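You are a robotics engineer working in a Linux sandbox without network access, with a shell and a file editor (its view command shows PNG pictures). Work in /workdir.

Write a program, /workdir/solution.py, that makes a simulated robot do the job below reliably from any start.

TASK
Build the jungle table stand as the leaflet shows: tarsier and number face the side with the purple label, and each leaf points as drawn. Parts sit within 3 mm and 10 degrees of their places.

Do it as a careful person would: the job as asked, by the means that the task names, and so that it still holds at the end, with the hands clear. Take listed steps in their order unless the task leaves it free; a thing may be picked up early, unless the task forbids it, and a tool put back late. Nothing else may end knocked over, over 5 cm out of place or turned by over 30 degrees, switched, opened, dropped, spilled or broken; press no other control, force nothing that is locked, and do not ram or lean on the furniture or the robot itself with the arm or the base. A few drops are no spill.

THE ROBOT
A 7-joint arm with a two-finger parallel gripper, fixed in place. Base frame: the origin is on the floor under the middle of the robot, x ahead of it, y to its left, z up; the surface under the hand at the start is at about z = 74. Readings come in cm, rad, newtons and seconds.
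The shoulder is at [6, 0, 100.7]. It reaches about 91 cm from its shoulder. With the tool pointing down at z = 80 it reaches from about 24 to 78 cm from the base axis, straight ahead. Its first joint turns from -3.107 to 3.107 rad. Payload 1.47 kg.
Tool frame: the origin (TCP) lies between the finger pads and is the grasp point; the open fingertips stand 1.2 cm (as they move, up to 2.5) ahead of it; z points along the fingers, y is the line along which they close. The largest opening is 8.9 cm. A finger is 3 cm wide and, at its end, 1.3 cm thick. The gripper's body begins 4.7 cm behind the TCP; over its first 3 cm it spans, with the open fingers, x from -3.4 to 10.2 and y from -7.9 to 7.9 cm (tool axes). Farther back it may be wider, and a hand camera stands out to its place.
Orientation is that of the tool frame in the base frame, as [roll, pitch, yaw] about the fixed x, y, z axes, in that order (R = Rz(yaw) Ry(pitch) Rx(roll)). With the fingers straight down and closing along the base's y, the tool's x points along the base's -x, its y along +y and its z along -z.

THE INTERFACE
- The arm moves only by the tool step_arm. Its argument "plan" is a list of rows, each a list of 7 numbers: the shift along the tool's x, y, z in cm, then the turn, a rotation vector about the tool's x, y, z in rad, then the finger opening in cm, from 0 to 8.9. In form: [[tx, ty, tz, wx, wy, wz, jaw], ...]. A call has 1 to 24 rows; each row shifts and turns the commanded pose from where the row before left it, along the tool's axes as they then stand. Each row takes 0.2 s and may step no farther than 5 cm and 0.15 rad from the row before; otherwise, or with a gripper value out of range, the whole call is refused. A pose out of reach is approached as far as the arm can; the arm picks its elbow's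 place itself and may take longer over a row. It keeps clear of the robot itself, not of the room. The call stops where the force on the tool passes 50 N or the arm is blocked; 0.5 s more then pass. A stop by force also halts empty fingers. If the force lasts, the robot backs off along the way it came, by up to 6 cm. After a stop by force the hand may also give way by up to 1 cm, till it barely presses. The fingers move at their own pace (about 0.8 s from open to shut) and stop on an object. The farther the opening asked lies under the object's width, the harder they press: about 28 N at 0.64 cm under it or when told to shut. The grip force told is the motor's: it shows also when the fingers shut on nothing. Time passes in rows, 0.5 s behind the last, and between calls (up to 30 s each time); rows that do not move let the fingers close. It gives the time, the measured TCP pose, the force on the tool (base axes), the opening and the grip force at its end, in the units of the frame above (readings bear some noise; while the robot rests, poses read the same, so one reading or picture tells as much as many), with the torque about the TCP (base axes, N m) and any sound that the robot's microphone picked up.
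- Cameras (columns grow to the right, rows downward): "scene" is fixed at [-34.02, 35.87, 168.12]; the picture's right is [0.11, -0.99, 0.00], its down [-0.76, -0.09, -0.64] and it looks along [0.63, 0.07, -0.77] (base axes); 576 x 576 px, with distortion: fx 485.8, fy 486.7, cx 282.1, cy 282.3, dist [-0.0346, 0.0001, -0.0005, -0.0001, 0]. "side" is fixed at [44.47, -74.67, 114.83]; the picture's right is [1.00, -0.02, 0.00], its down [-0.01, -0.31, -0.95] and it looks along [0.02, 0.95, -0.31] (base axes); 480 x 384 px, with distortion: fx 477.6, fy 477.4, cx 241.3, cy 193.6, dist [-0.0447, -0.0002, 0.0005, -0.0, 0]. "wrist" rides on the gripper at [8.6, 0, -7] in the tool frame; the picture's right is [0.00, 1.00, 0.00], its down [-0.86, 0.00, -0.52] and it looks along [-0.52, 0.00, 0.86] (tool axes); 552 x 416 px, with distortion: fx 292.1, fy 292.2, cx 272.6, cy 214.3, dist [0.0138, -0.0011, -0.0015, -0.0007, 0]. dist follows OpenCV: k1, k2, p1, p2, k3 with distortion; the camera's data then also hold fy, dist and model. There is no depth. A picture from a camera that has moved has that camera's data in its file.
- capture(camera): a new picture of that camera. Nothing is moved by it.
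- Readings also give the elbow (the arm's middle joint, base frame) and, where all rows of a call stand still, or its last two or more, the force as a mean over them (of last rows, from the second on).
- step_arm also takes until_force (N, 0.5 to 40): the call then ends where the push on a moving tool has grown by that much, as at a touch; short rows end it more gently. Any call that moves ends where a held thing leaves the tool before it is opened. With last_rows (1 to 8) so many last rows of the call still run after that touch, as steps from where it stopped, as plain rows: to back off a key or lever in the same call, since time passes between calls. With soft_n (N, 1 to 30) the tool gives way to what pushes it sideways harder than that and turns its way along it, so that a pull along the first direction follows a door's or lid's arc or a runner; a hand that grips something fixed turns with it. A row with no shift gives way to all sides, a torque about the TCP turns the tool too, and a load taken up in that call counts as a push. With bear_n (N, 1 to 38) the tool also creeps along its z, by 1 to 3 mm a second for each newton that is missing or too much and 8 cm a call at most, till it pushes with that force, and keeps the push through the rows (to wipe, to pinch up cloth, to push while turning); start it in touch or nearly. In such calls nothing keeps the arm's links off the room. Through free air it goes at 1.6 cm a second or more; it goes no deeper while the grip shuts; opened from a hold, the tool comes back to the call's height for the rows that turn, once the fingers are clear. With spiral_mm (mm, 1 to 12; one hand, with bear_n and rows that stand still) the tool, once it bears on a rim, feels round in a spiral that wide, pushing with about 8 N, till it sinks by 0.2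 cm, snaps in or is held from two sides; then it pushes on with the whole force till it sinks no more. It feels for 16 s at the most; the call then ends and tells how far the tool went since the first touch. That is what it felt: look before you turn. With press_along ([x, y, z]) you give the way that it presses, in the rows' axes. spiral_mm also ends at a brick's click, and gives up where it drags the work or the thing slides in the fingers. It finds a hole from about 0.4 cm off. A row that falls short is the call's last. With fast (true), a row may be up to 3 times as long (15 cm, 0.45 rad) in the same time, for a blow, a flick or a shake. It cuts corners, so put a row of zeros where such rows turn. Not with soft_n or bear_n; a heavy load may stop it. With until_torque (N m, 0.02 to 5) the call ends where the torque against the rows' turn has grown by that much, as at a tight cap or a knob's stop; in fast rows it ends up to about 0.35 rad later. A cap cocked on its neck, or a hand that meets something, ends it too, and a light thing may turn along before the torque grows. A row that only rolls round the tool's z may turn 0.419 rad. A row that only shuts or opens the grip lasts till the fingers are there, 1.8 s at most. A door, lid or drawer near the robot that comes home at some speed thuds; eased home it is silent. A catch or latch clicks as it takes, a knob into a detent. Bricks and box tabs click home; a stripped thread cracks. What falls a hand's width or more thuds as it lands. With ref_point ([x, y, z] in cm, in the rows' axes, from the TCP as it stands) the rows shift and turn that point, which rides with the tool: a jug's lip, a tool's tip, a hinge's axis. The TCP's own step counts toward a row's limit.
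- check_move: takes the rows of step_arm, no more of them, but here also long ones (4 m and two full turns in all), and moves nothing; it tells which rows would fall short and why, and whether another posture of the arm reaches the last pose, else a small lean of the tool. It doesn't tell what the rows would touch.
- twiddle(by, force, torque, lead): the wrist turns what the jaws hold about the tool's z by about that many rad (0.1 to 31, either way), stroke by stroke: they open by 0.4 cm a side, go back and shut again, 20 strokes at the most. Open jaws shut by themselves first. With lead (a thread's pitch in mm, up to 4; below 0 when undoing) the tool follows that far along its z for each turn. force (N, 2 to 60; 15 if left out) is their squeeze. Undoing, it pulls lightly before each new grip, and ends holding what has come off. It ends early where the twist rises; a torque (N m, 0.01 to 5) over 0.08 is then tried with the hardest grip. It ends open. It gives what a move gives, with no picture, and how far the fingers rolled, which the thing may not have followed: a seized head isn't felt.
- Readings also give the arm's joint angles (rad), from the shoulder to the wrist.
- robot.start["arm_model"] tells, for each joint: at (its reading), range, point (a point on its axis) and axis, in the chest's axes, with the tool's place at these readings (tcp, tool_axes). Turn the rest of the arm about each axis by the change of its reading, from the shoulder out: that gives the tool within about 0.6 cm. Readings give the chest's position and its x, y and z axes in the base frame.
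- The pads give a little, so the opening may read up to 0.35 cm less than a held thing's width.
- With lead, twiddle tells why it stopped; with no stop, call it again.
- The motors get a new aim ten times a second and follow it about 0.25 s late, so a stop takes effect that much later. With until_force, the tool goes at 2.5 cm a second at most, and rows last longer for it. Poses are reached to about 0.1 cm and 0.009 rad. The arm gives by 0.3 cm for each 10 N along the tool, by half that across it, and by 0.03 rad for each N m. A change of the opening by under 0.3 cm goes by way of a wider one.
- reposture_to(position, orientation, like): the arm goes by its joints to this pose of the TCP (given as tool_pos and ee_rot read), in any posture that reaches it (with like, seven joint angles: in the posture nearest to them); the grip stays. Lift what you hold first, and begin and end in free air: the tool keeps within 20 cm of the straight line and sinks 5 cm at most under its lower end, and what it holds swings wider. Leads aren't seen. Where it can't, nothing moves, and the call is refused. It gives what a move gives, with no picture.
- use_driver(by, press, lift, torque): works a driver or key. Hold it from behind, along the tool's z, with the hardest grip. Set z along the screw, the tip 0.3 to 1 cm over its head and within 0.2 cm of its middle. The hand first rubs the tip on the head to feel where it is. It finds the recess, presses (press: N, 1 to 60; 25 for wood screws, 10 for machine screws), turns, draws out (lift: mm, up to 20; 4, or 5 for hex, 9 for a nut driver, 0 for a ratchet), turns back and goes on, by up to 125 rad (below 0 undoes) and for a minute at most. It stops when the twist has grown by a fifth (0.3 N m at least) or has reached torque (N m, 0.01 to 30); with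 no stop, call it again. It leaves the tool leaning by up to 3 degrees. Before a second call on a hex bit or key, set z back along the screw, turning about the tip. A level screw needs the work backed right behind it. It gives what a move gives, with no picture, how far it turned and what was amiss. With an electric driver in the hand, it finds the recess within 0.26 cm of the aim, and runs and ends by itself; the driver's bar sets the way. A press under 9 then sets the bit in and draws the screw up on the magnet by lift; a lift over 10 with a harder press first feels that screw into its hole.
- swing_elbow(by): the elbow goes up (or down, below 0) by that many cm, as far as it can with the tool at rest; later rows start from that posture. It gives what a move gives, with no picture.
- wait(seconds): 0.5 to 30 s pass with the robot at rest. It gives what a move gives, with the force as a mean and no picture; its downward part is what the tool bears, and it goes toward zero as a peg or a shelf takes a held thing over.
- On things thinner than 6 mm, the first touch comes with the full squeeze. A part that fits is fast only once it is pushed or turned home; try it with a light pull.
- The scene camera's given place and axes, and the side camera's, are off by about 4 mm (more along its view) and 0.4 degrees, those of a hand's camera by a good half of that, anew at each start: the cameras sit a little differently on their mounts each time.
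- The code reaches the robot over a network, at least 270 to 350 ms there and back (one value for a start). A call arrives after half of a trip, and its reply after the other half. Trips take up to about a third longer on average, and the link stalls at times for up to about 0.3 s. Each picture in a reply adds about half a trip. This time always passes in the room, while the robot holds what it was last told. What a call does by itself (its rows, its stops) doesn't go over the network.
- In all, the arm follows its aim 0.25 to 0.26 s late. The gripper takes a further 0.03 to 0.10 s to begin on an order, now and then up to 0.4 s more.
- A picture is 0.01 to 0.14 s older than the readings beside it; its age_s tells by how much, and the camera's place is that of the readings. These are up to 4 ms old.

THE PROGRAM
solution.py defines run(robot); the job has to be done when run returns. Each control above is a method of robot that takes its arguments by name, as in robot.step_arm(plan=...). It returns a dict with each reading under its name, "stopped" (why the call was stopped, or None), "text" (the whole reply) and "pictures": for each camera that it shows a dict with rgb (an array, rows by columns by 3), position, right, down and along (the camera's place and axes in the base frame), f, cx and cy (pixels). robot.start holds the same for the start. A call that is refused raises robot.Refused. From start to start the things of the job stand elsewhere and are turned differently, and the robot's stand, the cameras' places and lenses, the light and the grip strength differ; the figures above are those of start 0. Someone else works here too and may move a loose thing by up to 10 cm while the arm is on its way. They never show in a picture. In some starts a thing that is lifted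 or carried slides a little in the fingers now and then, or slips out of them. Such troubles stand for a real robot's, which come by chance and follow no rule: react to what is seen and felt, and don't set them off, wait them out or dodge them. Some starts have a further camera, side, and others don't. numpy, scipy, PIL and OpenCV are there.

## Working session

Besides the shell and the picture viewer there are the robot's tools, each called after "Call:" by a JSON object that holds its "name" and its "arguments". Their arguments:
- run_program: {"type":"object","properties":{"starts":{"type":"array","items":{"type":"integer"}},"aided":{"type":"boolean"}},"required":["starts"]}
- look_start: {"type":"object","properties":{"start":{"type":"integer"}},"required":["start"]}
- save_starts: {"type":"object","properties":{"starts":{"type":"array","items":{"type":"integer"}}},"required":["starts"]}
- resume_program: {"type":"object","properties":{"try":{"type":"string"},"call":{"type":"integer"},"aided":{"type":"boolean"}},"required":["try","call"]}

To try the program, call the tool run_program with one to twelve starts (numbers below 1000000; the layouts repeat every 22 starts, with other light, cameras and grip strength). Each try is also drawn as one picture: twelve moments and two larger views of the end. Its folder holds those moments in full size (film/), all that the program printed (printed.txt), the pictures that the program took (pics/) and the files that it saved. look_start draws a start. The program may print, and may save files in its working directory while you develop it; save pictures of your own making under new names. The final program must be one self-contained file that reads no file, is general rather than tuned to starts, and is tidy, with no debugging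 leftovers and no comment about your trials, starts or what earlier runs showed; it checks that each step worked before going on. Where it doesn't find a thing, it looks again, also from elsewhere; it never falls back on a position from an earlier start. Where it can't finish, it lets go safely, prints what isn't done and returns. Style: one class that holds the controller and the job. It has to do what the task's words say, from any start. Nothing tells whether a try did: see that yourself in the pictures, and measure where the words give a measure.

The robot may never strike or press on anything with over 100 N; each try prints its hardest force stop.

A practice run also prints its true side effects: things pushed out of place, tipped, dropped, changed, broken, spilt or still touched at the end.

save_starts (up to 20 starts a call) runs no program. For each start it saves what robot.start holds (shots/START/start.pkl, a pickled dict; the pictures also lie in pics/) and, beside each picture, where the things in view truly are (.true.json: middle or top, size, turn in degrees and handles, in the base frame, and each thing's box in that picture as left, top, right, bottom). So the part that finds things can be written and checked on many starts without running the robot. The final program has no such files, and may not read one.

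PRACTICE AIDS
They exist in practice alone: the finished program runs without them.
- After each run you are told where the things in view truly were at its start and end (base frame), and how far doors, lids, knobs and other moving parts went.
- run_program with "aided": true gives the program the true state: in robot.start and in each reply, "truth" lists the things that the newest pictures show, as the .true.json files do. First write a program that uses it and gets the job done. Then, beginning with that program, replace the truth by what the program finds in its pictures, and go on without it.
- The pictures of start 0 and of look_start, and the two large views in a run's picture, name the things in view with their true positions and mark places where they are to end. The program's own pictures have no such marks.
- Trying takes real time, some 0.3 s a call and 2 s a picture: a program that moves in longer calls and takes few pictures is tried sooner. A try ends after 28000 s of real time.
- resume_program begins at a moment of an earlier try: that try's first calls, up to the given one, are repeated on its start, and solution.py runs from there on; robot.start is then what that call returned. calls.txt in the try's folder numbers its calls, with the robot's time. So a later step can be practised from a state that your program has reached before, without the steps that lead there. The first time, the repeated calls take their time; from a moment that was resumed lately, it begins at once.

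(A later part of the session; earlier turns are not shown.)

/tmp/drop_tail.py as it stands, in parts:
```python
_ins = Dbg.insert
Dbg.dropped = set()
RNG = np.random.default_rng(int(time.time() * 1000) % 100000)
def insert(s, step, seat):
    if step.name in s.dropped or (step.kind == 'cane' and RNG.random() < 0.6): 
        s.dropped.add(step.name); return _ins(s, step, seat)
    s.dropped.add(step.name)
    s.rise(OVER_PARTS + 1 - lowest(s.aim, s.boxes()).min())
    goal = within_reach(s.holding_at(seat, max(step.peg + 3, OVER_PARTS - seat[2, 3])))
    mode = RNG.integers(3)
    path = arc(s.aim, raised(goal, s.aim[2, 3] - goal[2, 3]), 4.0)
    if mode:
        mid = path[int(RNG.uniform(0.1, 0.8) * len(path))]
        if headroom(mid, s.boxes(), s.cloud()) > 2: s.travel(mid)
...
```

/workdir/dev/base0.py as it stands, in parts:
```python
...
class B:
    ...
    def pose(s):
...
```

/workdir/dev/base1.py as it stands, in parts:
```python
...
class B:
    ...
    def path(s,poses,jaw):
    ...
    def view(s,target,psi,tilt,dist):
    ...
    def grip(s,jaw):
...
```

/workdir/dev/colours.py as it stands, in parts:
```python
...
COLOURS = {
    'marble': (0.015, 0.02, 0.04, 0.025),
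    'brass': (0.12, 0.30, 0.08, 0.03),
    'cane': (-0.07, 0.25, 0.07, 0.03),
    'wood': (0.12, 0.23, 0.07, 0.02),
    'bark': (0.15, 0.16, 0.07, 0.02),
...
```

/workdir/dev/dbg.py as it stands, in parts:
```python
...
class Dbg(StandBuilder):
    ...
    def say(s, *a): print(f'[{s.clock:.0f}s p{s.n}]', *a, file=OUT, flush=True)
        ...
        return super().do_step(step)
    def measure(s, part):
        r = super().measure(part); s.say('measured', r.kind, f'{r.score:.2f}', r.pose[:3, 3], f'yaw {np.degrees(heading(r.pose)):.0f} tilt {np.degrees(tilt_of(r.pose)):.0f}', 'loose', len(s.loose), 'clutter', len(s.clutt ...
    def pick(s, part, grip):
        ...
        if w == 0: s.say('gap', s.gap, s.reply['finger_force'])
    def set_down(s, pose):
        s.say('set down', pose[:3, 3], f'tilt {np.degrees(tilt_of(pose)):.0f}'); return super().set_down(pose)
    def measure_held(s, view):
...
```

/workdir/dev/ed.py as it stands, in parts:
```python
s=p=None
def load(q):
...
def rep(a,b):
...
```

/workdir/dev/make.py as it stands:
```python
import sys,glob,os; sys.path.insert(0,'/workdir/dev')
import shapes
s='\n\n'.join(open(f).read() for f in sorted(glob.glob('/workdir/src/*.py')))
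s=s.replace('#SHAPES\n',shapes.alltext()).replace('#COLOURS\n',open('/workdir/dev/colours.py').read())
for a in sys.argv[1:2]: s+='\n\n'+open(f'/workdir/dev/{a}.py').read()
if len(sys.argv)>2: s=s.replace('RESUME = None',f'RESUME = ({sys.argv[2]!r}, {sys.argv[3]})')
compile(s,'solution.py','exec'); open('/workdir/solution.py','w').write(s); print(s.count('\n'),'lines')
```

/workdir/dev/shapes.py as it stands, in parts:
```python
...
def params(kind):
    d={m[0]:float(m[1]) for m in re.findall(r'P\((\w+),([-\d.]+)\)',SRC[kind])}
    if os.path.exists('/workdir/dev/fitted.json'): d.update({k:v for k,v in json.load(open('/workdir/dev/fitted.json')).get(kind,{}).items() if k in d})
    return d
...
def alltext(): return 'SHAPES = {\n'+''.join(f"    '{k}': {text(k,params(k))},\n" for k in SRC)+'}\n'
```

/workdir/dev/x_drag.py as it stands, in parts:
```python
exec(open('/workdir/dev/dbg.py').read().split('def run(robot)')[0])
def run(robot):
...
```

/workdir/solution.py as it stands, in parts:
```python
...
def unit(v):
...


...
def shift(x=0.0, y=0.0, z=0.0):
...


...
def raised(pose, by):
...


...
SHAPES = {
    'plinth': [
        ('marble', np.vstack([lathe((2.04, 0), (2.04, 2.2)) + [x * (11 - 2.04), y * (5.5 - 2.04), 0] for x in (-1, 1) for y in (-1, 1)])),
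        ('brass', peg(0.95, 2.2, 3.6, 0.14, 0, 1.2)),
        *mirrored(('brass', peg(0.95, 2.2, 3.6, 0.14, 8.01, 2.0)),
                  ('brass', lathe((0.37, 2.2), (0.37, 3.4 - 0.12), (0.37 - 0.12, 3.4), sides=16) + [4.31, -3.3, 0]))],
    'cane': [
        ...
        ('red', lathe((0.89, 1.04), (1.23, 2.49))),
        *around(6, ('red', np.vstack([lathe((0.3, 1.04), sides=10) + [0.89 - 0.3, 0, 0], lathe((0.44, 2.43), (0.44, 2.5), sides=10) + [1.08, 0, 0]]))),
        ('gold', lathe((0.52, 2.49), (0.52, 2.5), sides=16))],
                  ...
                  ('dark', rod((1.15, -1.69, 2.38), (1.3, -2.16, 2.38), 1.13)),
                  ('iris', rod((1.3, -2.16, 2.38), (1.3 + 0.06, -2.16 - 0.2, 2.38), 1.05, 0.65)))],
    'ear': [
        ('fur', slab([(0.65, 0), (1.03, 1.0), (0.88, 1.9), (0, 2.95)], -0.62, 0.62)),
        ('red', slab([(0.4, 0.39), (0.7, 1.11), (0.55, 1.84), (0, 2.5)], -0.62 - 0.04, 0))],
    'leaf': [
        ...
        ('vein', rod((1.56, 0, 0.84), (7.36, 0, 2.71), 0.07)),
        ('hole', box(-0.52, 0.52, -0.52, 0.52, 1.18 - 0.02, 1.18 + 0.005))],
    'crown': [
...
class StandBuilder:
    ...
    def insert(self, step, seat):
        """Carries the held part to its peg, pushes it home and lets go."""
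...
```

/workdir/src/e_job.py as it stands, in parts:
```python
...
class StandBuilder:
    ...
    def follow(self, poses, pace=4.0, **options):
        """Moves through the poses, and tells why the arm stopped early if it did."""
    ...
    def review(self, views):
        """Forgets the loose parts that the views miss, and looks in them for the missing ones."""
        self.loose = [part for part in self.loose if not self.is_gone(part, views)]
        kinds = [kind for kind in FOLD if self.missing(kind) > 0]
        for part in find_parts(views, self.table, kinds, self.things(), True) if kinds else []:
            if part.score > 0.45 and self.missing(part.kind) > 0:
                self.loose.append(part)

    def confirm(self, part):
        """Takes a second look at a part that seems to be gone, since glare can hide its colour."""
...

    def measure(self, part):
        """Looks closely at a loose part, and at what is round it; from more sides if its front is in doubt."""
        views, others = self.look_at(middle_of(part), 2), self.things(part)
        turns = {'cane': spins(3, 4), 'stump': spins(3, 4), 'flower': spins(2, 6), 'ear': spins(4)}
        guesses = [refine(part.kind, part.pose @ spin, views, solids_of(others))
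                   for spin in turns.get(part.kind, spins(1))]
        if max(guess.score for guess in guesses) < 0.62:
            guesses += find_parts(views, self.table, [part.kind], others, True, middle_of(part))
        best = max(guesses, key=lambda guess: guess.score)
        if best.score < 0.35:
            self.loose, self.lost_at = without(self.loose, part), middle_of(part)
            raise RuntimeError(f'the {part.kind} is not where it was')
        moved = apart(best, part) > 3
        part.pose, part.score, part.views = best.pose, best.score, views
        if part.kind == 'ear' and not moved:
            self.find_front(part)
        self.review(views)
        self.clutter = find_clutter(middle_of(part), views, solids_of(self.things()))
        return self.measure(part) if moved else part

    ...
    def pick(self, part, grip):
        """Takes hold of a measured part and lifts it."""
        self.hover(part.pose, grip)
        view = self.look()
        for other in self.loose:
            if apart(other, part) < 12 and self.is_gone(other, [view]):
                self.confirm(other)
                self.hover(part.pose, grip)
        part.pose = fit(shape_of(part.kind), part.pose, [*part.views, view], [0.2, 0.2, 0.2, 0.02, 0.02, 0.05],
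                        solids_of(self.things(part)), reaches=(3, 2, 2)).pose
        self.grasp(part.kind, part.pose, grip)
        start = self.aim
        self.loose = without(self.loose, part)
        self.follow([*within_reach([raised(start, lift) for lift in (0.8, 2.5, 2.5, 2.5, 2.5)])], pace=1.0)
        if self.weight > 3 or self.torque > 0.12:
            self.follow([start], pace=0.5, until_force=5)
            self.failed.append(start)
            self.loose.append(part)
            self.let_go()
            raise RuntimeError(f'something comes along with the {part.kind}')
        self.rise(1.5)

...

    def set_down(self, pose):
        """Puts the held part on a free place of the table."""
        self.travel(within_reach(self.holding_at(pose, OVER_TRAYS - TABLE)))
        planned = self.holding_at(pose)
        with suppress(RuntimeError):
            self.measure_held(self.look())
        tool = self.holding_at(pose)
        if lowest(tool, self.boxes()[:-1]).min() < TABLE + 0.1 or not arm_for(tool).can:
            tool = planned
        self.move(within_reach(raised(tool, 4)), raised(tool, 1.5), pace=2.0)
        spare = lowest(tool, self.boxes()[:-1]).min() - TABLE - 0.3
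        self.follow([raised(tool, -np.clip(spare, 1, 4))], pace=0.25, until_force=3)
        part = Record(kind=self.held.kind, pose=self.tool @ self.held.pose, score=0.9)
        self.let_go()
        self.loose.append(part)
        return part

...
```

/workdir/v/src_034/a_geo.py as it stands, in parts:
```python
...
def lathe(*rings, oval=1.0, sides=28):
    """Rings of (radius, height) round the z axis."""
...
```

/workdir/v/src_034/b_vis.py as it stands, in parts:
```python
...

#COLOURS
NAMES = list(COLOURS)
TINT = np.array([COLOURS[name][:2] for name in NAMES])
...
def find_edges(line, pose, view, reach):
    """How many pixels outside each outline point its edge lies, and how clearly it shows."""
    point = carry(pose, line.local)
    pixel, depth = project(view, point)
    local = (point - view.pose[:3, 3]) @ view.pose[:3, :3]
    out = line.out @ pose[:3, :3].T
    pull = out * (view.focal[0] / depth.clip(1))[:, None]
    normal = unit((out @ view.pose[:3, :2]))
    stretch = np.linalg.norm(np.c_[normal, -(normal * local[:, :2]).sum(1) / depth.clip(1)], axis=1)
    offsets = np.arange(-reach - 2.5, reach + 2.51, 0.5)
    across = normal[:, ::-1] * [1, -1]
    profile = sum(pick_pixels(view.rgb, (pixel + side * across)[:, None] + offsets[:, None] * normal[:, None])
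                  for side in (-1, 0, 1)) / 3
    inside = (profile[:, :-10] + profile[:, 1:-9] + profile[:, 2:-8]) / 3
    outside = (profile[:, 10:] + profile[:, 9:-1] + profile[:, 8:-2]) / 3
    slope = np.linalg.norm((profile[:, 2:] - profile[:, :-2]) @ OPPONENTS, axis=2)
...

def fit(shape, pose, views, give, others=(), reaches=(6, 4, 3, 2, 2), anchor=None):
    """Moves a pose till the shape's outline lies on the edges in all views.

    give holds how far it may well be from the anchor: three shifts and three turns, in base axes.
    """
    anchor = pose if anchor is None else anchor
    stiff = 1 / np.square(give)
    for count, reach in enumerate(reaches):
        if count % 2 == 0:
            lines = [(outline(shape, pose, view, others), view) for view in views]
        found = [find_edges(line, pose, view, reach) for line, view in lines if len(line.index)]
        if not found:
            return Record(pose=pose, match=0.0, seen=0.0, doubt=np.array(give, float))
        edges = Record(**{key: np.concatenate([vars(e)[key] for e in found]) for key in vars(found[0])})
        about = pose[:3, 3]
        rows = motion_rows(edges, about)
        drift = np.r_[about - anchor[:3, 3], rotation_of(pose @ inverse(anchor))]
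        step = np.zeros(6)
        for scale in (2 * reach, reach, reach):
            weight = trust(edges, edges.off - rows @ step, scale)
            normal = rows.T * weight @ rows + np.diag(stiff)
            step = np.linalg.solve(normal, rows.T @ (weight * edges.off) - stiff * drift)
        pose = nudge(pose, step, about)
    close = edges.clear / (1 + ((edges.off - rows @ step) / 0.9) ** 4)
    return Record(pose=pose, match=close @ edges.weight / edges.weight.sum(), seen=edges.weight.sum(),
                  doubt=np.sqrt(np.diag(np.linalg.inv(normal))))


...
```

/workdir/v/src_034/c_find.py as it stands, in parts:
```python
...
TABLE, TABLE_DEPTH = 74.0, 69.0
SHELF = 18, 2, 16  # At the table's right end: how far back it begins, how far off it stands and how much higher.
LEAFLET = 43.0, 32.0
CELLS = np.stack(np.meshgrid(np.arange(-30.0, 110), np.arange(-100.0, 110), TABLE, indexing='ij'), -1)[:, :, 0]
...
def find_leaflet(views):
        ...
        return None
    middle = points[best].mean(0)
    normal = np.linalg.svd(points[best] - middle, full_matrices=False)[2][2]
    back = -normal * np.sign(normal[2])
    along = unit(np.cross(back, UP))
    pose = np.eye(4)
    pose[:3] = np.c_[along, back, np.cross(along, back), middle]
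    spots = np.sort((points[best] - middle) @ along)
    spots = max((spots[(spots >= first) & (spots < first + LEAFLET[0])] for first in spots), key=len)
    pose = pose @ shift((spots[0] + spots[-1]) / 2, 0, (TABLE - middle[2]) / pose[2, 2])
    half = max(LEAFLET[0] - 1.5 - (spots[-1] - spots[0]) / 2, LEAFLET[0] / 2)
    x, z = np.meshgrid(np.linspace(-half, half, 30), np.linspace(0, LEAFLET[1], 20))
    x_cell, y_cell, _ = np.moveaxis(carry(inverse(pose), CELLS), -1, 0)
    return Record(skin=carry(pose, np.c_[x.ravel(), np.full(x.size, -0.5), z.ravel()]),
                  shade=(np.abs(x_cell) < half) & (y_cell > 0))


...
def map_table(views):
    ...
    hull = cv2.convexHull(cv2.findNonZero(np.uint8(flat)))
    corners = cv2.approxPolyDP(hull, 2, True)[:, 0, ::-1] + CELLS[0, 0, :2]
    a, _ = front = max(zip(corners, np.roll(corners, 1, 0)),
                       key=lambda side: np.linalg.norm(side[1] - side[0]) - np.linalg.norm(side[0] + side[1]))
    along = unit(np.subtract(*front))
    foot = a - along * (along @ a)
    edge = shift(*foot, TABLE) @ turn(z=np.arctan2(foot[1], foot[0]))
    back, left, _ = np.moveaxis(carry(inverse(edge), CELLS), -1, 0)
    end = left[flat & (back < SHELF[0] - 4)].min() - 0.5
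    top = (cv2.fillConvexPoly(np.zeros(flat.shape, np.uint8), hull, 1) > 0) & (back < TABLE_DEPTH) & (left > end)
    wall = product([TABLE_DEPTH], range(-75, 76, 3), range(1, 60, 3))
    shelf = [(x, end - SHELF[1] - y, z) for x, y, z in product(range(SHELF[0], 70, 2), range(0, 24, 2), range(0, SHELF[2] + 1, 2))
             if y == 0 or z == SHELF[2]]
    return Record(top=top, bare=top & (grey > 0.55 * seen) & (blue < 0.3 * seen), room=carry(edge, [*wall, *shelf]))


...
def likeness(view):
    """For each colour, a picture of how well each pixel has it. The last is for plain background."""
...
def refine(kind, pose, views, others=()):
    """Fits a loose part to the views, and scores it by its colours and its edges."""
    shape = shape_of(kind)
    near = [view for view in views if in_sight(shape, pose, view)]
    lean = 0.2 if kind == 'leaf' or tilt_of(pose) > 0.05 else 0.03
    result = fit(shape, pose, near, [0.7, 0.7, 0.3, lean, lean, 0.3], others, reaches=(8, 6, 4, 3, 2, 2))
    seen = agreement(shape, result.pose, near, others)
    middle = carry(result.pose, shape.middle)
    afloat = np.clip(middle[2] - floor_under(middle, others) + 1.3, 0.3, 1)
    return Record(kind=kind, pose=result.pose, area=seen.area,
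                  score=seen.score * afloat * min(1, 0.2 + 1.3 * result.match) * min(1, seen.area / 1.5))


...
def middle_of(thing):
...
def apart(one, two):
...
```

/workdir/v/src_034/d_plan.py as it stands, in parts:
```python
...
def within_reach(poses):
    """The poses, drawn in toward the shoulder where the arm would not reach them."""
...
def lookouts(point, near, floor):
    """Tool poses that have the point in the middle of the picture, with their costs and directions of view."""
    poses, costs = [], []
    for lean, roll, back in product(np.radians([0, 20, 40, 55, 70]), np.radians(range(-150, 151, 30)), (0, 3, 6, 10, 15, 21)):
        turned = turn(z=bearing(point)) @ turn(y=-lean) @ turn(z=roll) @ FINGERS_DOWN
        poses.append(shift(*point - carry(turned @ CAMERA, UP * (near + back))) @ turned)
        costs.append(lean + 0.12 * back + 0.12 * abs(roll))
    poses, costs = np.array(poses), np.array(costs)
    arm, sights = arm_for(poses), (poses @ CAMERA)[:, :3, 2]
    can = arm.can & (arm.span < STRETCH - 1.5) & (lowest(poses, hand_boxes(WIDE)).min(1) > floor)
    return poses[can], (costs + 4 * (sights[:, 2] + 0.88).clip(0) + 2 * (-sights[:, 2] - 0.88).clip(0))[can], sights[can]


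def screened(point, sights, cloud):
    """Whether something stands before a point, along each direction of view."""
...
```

```bash
cd /workdir; cat > /tmp/e2.py <<'E'
import sys; sys.path.insert(0,'/workdir/dev')
from ed import *
import shapes
load('src/a_geo.py')
rep('#SHAPES\n', '# Each part as coloured convex solids, with its foot at the origin and its front toward -y.\n'+shapes.alltext())
rep("""        ('marble', np.vstack([lathe((2.04, 0), (2.04, 2.2)) + [x * (11 - 2.04), y * (5.5 - 2.04), 0] for x in (-1, 1) for y in (-1, 1)])),
""","""        ('marble', np.vstack([lathe((2.04, 0), (2.04, 2.2)) + [x, y, 0]
                              for x in (-8.96, 8.96) for y in (-3.46, 3.46)])),
""")
rep("(0.37, 3.4 - 0.12), (0.37 - 0.12, 3.4)","(0.37, 3.28), (0.25, 3.4)")
rep("""np.vstack([lathe((0.3, 1.04), sides=10) + [0.89 - 0.3, 0, 0], lathe((0.44""","""np.vstack([lathe((0.3, 1.04), sides=10) + [0.59, 0, 0],
                                      lathe((0.44""")
rep("(1.3 + 0.06, -2.16 - 0.2, 2.38)","(1.36, -2.36, 2.38)")
rep("-0.62 - 0.04, 0)","-0.66, 0)")
rep("1.18 - 0.02, 1.18 + 0.005","1.16, 1.185")
load('src/b_vis.py')
rep('#COLOURS\n',open('/workdir/dev/colours.py').read())
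E
python3 /tmp/e2.py; python3 dev/make.py; awk 'length>120{print FNR": "$0}' solution.py; python3 - <<'E'
import ast,re
src=open('/workdir/solution.py').read(); t=ast.parse(src)
names=[n.name for n in ast.walk(t) if isinstance(n,(ast.FunctionDef,ast.ClassDef))]
names+=[x.id for n in t.body if isinstance(n,ast.Assign) for tg in n.targets for x in ast.walk(tg) if isinstance(x,ast.Name)]
names+=[a.asname or a.name for n in t.body if isinstance(n,(ast.Import,ast.ImportFrom)) for a in n.names]
for n in names:
    if len(re.findall(r'\b'+n+r'\b',src))<2: print('unused',n)
# record fields never read
kw={k.arg for n in ast.walk(t) if isinstance(n,ast.Call) and getattr(n.func,'id','')=='Record' for k in n.keywords if k.arg}
rd={n.attr for n in ast.walk(t) if isinstance(n,ast.Attribute) and isinstance(n.ctx,ast.Load)}
print('fields',kw-rd)
st={n.attr for n in ast.walk(t) if isinstance(n,ast.Attribute) and isinstance(n.ctx,ast.Store)}
print('stores',st-rd)
for f in ast.walk(t):
    if isinstance(f,ast.FunctionDef):
        S={n.id for n in ast.walk(f) if isinstance(n,ast.Name) and isinstance(n.ctx,ast.Store)}|{a.arg for a in f.args.args}
        L={n.id for n in ast.walk(f) if isinstance(n,ast.Name) and isinstance(n.ctx,ast.Load)}
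        if S-L-{'_','self'}: print(f.name,S-L-{'_','self'})
E
```

```text
2011 lines
608:     shelf = [(x, end - SHELF[1] - y, z) for x, y, z in product(range(SHELF[0], 70, 2), range(0, 24, 2), range(0, SHELF[2] + 1, 2))
727:         sums = {label: cv2.matchTemplate(likeness(view)[label][window] * shown, np.float32(labels == label), cv2.TM_CCORR)
936:     nearest = np.min([np.linalg.norm(point[..., :2], axis=-1) for point in (place - 3 * side, place + 11 * side, back)], 0)
995:             least = min(least, np.linalg.norm(high - start - np.outer(share, end - start), axis=1).min(initial=20) - 7.5)
1028:     for lean, roll, back in product(np.radians([0, 20, 40, 55, 70]), np.radians(range(-150, 151, 30)), (0, 3, 6, 10, 15, 21)):
1035:     return poses[can], (costs + 4 * (sights[:, 2] + 0.88).clip(0) + 2 * (-sights[:, 2] - 0.88).clip(0))[can], sights[can]
1114:                       & (np.abs(y - lift * up[1] - centre) > (high - low) / 2 + 0.3) for lift in (0.7, 1.5, 3, 5)], (0, 2))
1428:         costs += 5 * screened(point, sights, cloud) - 8 * np.abs(sights @ facing) + self.random.uniform(0, 0.1, len(costs))
1687:                 if len(names) > len(self.seated) + 1 and np.linalg.norm((cloud - middle_of(part))[:, :2], axis=1).min() < 10:
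1796:             self.follow([self.aim] * 3 + [shift(*(grip.goal - part.pose)[:3, 3]) @ self.aim], pace=0.4, bear_n=4, soft_n=10)
unused run
unused __init__
fields {'moved', 'doubt'}
stores {'moved'}
```

```bash
cd /workdir; cat > /tmp/e3.py <<'E'
import sys; sys.path.insert(0,'/workdir/dev')
from ed import *
load('src/b_vis.py')
rep("return Record(pose=pose, match=0.0, seen=0.0, doubt=np.array(give, float))","return Record(pose=pose, match=0.0, seen=0.0)")
rep(""", seen=edges.weight.sum(),
                  doubt=np.sqrt(np.diag(np.linalg.inv(normal))))""",", seen=edges.weight.sum())")
rep("reaches=(6, 4, 3, 2, 2), anchor=None):","reaches=(6, 4, 3, 2, 2)):")
rep("give holds how far it may well be from the anchor: three shifts and three turns, in base axes.","give holds how far it may well be off: three shifts and three turns, in base axes.\n    reaches holds how many pixels away an edge is looked for, round by round.")
rep("""    anchor = pose if anchor is None else anchor
    stiff = 1 / np.square(give)
""","""    anchor, stiff = pose, 1 / np.square(give)
""")
rep("normal = unit((out @ view.pose[:3, :2]))","normal = unit(out @ view.pose[:3, :2])")
load('src/c_find.py')
rep("""    shelf = [(x, end - SHELF[1] - y, z) for x, y, z in product(range(SHELF[0], 70, 2), range(0, 24, 2), range(0, SHELF[2] + 1, 2))
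             if y == 0 or z == SHELF[2]]
""","""    block = product(range(SHELF.back, 70, 2), range(0, 24, 2), range(0, SHELF.height + 1, 2))
    shelf = [(x, end - SHELF.gap - y, z) for x, y, z in block if y == 0 or z == SHELF.height]
""")
rep("SHELF[0] - 4","SHELF.back - 4")
rep("SHELF = 18, 2, 16  # At the table's right end: how far back it begins, how far off it stands and how much higher.\nLEAFLET = 43.0, 32.0",
    "SHELF = Record(back=18, gap=2, height=16)  # It stands beside the table's right end.\nLEAFLET = Record(width=43.0, height=32.0)")
rep("LEAFLET[0]","LEAFLET.width"); rep("LEAFLET[1]","LEAFLET.height")
rep("""        sums = {label: cv2.matchTemplate(likeness(view)[label][window] * shown, np.float32(labels == label), cv2.TM_CCORR)
                for label in np.unique(labels[labels >= 0])}""","""        sums = {k: cv2.matchTemplate(likeness(view)[k][window] * shown, np.float32(labels == k), cv2.TM_CCORR)
                for k in np.unique(labels[labels >= 0])}""")
load('src/d_plan.py')
rep("""    nearest = np.min([np.linalg.norm(point[..., :2], axis=-1) for point in (place - 3 * side, place + 11 * side, back)], 0)
""","""    nearest = np.linalg.norm(np.array([place - 3 * side, place + 11 * side, back])[..., :2], axis=-1).min(0)
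""")
rep("""            least = min(least, np.linalg.norm(high - start - np.outer(share, end - start), axis=1).min(initial=20) - 7.5)
""","""            gaps = np.linalg.norm(high - start - np.outer(share, end - start), axis=1)
            least = min(least, gaps.min(initial=20) - 7.5)
""")
rep("""    poses, costs = [], []
    for lean, roll, back in product(np.radians([0, 20, 40, 55, 70]), np.radians(range(-150, 151, 30)), (0, 3, 6, 10, 15, 21)):
""","""    poses, costs = [], []
    leans, rolls = np.radians([0, 20, 40, 55, 70]), np.radians(range(-150, 151, 30))
    for lean, roll, back in product(leans, rolls, (0, 3, 6, 10, 15, 21)):
""")
rep("""    return poses[can], (costs + 4 * (sights[:, 2] + 0.88).clip(0) + 2 * (-sights[:, 2] - 0.88).clip(0))[can], sights[can]
""","""    costs += 4 * (sights[:, 2] + 0.88).clip(0) + 2 * (-sights[:, 2] - 0.88).clip(0)
    return poses[can], costs[can], sights[can]
""")
rep("""                      & (np.abs(y - lift * up[1] - centre) > (high - low) / 2 + 0.3) for lift in (0.7, 1.5, 3, 5)], (0, 2))
""","""                      & (np.abs(y - lift * up[1] - centre) > (high - low) / 2 + 0.3)
                      for lift in (0.7, 1.5, 3, 5)], (0, 2))
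""")
load('src/e_job.py')
rep("""        costs += 5 * screened(point, sights, cloud) - 8 * np.abs(sights @ facing) + self.random.uniform(0, 0.1, len(costs))
""","""        costs += 5 * screened(point, sights, cloud) - 8 * np.abs(sights @ facing)
        costs += self.random.uniform(0, 0.1, len(costs))
""")
rep("""                if len(names) > len(self.seated) + 1 and np.linalg.norm((cloud - middle_of(part))[:, :2], axis=1).min() < 10:
""","""                nearest = np.linalg.norm((cloud - middle_of(part))[:, :2], axis=1).min()
                if len(names) > len(self.seated) + 1 and nearest < 10:
""")
rep("""            self.follow([self.aim] * 3 + [shift(*(grip.goal - part.pose)[:3, 3]) @ self.aim], pace=0.4, bear_n=4, soft_n=10)
""","""            end = shift(*(grip.goal - part.pose)[:3, 3]) @ self.aim
            self.follow([self.aim] * 3 + [end], pace=0.4, bear_n=4, soft_n=10)
""")
rep("self.follow([*within_reach([raised(start, lift) for lift in (0.8, 2.5, 2.5, 2.5, 2.5)])], pace=1.0)","self.follow(within_reach([raised(start, lift) for lift in (0.8, 2.5, 2.5, 2.5, 2.5)]), pace=1.0)")
E
python3 /tmp/e3.py; python3 dev/make.py; awk 'length>120{print FNR": "$0}' solution.py; grep -n "anchor=" solution.py; grep -n "moved" solution.py | cut -c1-140; cd dev; OMP_NUM_THREADS=1 timeout 500 python3 mock.py "[21]" | tail -5
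```

```text
2017 lines
1513:            raise RuntimeError(f'the {part.kind} has been moved')
1538:        moved = apart(best, part) > 3
1540:        if part.kind == 'ear' and not moved:
1544:        return self.measure(part) if moved else part
1565:        """Finds the stand again after it has been moved."""
1816:            self.set_down(grip.goal).moved = stands
1917:            self.loose.append(Record(kind=step.kind, pose=result.pose, score=1.0, moved=True))
1947:        if grip.cost > ideal.cost + 2.5 and not getattr(part, 'moved', False) and self.move_aside(part, grip.cost + 1):
  plinth now [ 63.3 -10.3  74. ] 133.0
The stand is built.
S21: 17/17 pics 104 rows 3695 cpu 49 | *head(w4.8 c2.0 L10>10) *ear(w2.1 c9.8 L20>59)t11 leaf(w2.7 c2.3 L6>10) *sign(w4.8 c3.5 L40>40)
```

```bash
cd /workdir; cat > /tmp/e4.py <<'E'
import sys; sys.path.insert(0,'/workdir/dev')
from ed import *
load('src/e_job.py')
rep("def measure(self, part):","def measure(self, part, first=True):")
rep("""        moved = apart(best, part) > 3
""","""        again = first and apart(best, part) > 3
""")
rep("if part.kind == 'ear' and not moved:","if part.kind == 'ear' and not again:")
rep("return self.measure(part) if moved else part","return self.measure(part, False) if again else part")
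rep("self.set_down(grip.goal).moved = stands","self.set_down(grip.goal, stands)")
rep("""    def set_down(self, pose):
        \"\"\"Puts the held part on a free place of the table.\"\"\"""","""    def set_down(self, pose, staged=False):
        \"\"\"Puts the held part on a free place of the table. A staged part is not moved again just for a better grip.\"\"\"""")
rep("pose=self.tool @ self.held.pose, score=0.9)","pose=self.tool @ self.held.pose, score=0.9, staged=staged)")
rep("""        self.loose.append(part)
        return part
""","""        self.loose.append(part)
""")
rep("score=1.0, moved=True","score=1.0, staged=True")
rep("not getattr(part, 'moved', False) and","not part.staged and")
load('src/c_find.py')
rep("return Record(kind=kind, pose=result.pose, area=seen.area,","return Record(kind=kind, pose=result.pose, staged=False,")
load('dev/dbg.py')
rep("""    def measure(s, part):
        r = super().measure(part);""","""    def confirm(s, part):
        s.say('confirm', part.kind); super().confirm(part)
    def measure(s, part, first=True):
        r = super().measure(part, first);""")
rep("def set_down(s, pose):","def set_down(s, pose, staged=False):")
rep("super().set_down(pose)","super().set_down(pose, staged)")
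E
python3 /tmp/e4.py; grep -n "\.area" src/*.py | cut -c1-150; diff dev/dbg.py dev/dbgd.py; grep -n "set_down\|def measure\|Record(" dev/mock.py
```

```text
src/c_find.py:296:                  score=seen.score * afloat * min(1, 0.2 + 1.3 * result.match) * min(1, seen.area / 1.5))
src/c_find.py:337:                       if kind in kinds and blob.area > 0.22 * shape_of(kind).radius ** 2
src/e_job.py:291:        return seen.inside < 0.16 and seen.area > 0.15 * shape_of(part.kind).radius ** 2
46,49c46,47
<     def confirm(s, part):
<         s.say('confirm', part.kind); super().confirm(part)
<     def measure(s, part, first=True):
<         r = super().measure(part, first); s.say('measured', r.kind, f'{r.score:.2f}', r.pose[:3, 3], f'yaw {np.degrees(heading(r.pose)):.0f} tilt {np.degrees(tilt_of(r.pose)):.0f}', 'loose', len(s.loose), 'clutter', len(s.clutter)); return r
---
>     def measure(s, part):
>         r = super().measure(part); s.say('measured', r.kind, f'{r.score:.2f}', r.pose[:3, 3], f'yaw {np.degrees(heading(r.pose)):.0f} tilt {np.degrees(tilt_of(r.pose)):.0f}', 'loose', len(s.loose), 'clutter', len(s.clutter)); return r
60,61c58,59
<     def set_down(s, pose, staged=False):
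<         s.say('set down', pose[:3, 3], f'tilt {np.degrees(tilt_of(pose)):.0f}'); return super().set_down(pose, staged)
---
>     def set_down(s, pose):
>         s.say('set down', pose[:3, 3], f'tilt {np.degrees(tilt_of(pose)):.0f}'); return super().set_down(pose)
112a111,132
> 
> _ins, _follow = Dbg.insert, Dbg.follow
> Dbg.dropped, Dbg.doom = set(), False
> RNG = np.random.default_rng(int(time.time() * 1000) % 100000)
> def insert(s, step, seat):
>     s.doom = step.name not in s.dropped and RNG.random() < {'leaf': 1, 'cane': 0.25}.get(step.kind, 0.5)
>     s.dropped.add(step.name)
>     return _ins(s, step, seat)
> def follow(s, poses, pace=4.0, **options):
>     if not (s.doom and s.held): return _follow(s, poses, pace, **options)
>     s.doom = False
>     rows = rows_for(s.aim, poses, s.jaw, pace)
>     rows = rows[:max(int(RNG.uniform(0.1, 0.85) * len(rows)), 3)]
>     for row in rows[-2:]: row.numbers[6] = opening(s.held.width)
>     for first in range(-(-len(rows) % 24), len(rows), 24):
>         some = rows[max(first, 0):first + 24]
>         s.note(s.robot.step_arm(plan=[row.numbers for row in some]), some[-1].end)
>     kind = s.held.kind; s.jaw = opening(s.held.width)
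>     s.say('DROP', kind, 0, (s.tool @ s.held.pose)[:3, 3])
>     s.held, s.lost_at = None, s.tool[:3, 3]
>     raise RuntimeError(f'the {kind} was dropped for practice')
> Dbg.insert, Dbg.follow = insert, follow
17:        things.append(Record(kind=k,pose=grounded(k,p,max(t['foot_top_z'][0],74)),score=.9))
23:        things+=[Record(kind='flower',pose=p.pose,score=.9) for p in find_parts(V,table,['flower'],[plinth]+things,False) if p.score>.5][:2]
29:        table=Record(top=top,bare=bare,wall=np.zeros((0,3))); room=np.zeros((0,3))
35:                things.append(Record(kind=k,pose=shift(*c)@turn(z=rng.uniform(0,6)),score=.9))
50:    def look(s): s.pics+=1; return Record(tool=s.tool)
53:    def measure(s,part): part.views=s.look_at(middle_of(part),2); return part
58:    def measure_held(s,v): pass
60:    def check(s,step,views): return Record(there=True,home=True,pose=s.plinth@drawn_place(step.name))
65:    def set_down(s,pose):
67:        tool=s.holding_at(pose); p=super().set_down(pose); p.pose=pose
70:import lib; lib.fit=lambda shape,pose,*a,**k: Record(pose=pose,match=1)
```

```bash
cd /workdir; tail -n 21 dev/dbgd.py > dev/drop_tail.py; cat dev/dbg.py dev/drop_tail.py > dev/dbgd.py; sed -i 's/score=.9)/score=.9,staged=False)/g; s/def set_down(s,pose):/def set_down(s,pose,staged=False):/; s/p=super().set_down(pose); p.pose=pose/super().set_down(pose,staged); p=s.loose[-1]; p.pose=pose/' dev/mock.py; cd dev; OMP_NUM_THREADS=1 timeout 500 python3 mock.py "[3]" | tail -3; cd ..; python3 dev/make.py dbgd; cp -r src v/src_036
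```

```text
AttributeError: 'types.SimpleNamespace' object has no attribute 'staged'

S3: 9/17 pics 59 rows 2048 cpu 49 | *ear(w2.1 c13.6 L30>9)t90 *ear(w2.1 c9.6 L20>59)t11 *leaf(w3.7 c5.7 L0>1)
2151 lines
```

```bash
cd /workdir; sed -n 10,80p dev/mock.py | cut -c1-200; grep -n "loose.append\|self.loose =" src/e_job.py
```

```text
        for t in json.load(open(j))['things']:
            if t['name'] in KIND: T[tuple(t['centre'])]=t
    things=[]
    for t in T.values():
        k,p=truth_pose(t)
        if k=='ear' and t['tilt']>30: p=shift(*t['centre'])@turn(z=np.radians(t['yaw']))@turn(x=np.radians(t['tilt']))@shift(0,0,-1.45)
        if k=='leaf': p=shift(*t['centre'])@turn(z=np.radians(t['yaw']))@turn(y=np.radians(min(t['tilt'],21)))@shift(-3.3,0,-1.3)
        things.append(Record(kind=k,pose=grounded(k,p,max(t['foot_top_z'][0],74)),score=.9,staged=False))
    plinth=[t for t in things if t.kind=='plinth'][0]; things=without(things,plinth)
    if s in data.RUNS:
        V,_,_=data.load(s); table=map_table(V); room=table.room
        lf=find_leaflet(V)
        if lf: room=np.vstack([room,lf.skin]); table.top&=~lf.shade
        things+=[Record(kind='flower',pose=p.pose,score=.9,staged=False) for p in find_parts(V,table,['flower'],[plinth]+things,False) if p.score>.5][:2]
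    else:
        pts=np.array([t.pose[:2,3] for t in things+[plinth]])-CELLS[0,0,:2]
        top=cv2.fillConvexPoly(np.zeros(CELLS.shape[:2],np.uint8),cv2.convexHull(np.int32(pts[:,::-1])),1)
        top=cv2.dilate(top,np.ones((17,17),np.uint8))>0
        bare=top&(cKDTree(cloud_of(things+[plinth])[:,:2]).query(CELLS[...,:2])[0]>2)
        table=Record(top=top,bare=bare,wall=np.zeros((0,3))); room=np.zeros((0,3))
    rng=np.random.default_rng(s)
    for k in FOLD:
        while sum(t.kind==k for t in things)<sum(x.kind==k for x in STEPS.values()):
            c=CELLS[table.bare]; c=c[rng.integers(len(c))]
            if 28<np.linalg.norm((c-SHOULDER)[:2])<80 and np.linalg.norm((cloud_of(things+[plinth])-c)[:,:2],axis=1).min()>3.5+2*(k!='flower'):
                things.append(Record(kind=k,pose=shift(*c)@turn(z=rng.uniform(0,6)),score=.9,staged=False))
    r=dict(plinth=levelled(plinth.pose),loose=things,table=table,room=room); pickle.dump(r,open(f,'wb')); return r
class Fake:
    class Refused(Exception): pass
    def __init__(s): s.pose=from_polar(0,38,101,0,-.3,0); s.gap=8.9; s.rows=0; s.start=s.reply(); s.width=0
    def reply(s): return {'tool_pos':s.pose[:3,3],'ee_rot':Rotation.from_matrix(s.pose[:3,:3]).as_euler('xyz'),'finger_gap':s.gap,'joint angles':[0]*7,'ft_force':[0]*3,'wrist_torque':[0]*3,'stopped':N
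    def step_arm(s,plan,**k):
        for r in plan:
            s.pose=s.pose@shift(*r[:3])@turn(*r[3:6]); s.gap=r[6] or s.width; s.rows+=1
            if arm_for(s.pose).span>STRETCH+.8: print('   OUT OF REACH',s.pose[:3,3],arm_for(s.pose).span)
        s.rows+=4
        return s.reply()
class Mock(StandBuilder):
    pics=0; out=None
    def survey(s): vars(s).update(s.sc)
    def look(s): s.pics+=1; return Record(tool=s.tool)
    def is_gone(s,p,v): return False
    def review(s,v): pass
    def measure(s,part): part.views=s.look_at(middle_of(part),2); return part
    def track_stand(s,*a): pass
    def find_stand(s): s.stand_lost=False; s.look_at(s.plinth[:3,3],3,near=32); print('  plinth now',s.plinth[:3,3],np.degrees(heading(s.plinth)).round())
    def inspect(s): s.look_at(carry(s.plinth, 11 * UP), 3, near=28, spread=1.0, facing=s.plinth[:3, 1] / 2); s.inspected=True
    def find_seat(s,step,*a): return s.plinth@drawn_place(step.name)
    def measure_held(s,v): pass
    def press(s,seat): s.move(s.holding_at(seat)); return 0
    def check(s,step,views): return Record(there=True,home=True,pose=s.plinth@drawn_place(step.name))
    def hover(s,pose,grip): s.robot.width=grip.width; super().hover(pose,grip)
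    def pick(s,part,grip):
        L=lambda p:f'{180-np.degrees(tilt_of(p@grip.pose)):.0f}'
        s.out.append(f'{part.kind}(w{grip.width:.1f} c{grip.cost:.1f} L{L(part.pose)}>{L(grip.goal)})'); super().pick(part,grip)
    def set_down(s,pose,staged=False):
        s.out[-1]='*'+s.out[-1]+(f't{np.degrees(tilt_of(pose)):.0f}' if tilt_of(pose)>.1 else '')
        tool=s.holding_at(pose); super().set_down(pose,staged); p=s.loose[-1]; p.pose=pose
        if tilt_of(pose)<.7 and p.kind=='leaf': p.pose=grounded('leaf',shift(*pose[:3,3])@turn(z=heading(pose)),74)
        return p
import lib; lib.fit=lambda shape,pose,*a,**k: Record(pose=pose,match=1)
if __name__=='__main__':
  for n in eval(sys.argv[1]):
    t=time.process_time(); m=Mock(Fake()); m.sc=scene(n); m.out=[]; t=time.process_time()
    try: m.work()
    except Exception: print(traceback.format_exc()[-300:])
    odd=[o for o in m.out if o[0]=='*' or float(o.split(' c')[1].split()[0])>float(os.environ.get('C',2))]
    print(f'S{n}: {len(m.seated)}/17 pics {m.pics} rows {m.robot.rows} cpu {time.process_time()-t:.0f} |',' '.join(odd),flush=True)
282:        self.loose = [part for part in find_parts(views, self.table, FOLD, self.stand(), False) if part.score > 0.5]
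295:        self.loose = [part for part in self.loose if not self.is_gone(part, views)]
299:                self.loose.append(part)
531:        self.loose = without(self.loose, part)
536:            self.loose.append(part)
564:        self.loose.append(part)
710:            self.loose.append(Record(kind=step.kind, pose=result.pose, score=1.0, staged=True))
```

```bash
cd /workdir; sed -i 's/def survey(s): vars(s).update(s.sc)/def survey(s): vars(s).update(s.sc); [vars(p).setdefault("staged",False) for p in s.loose]/' dev/mock.py; cd dev; OMP_NUM_THREADS=1 timeout 500 python3 mock.py "[3]" | tail -2
```

```text
The stand is built.
S3: 17/17 pics 104 rows 3671 cpu 90 | *ear(w2.1 c13.6 L30>9)t90 *ear(w2.1 c9.6 L20>59)t11 *leaf(w3.7 c5.7 L0>1) *leaf(w2.7 c4.9 L18>0) leaf(w2.7 c4.0 L21>0)
```

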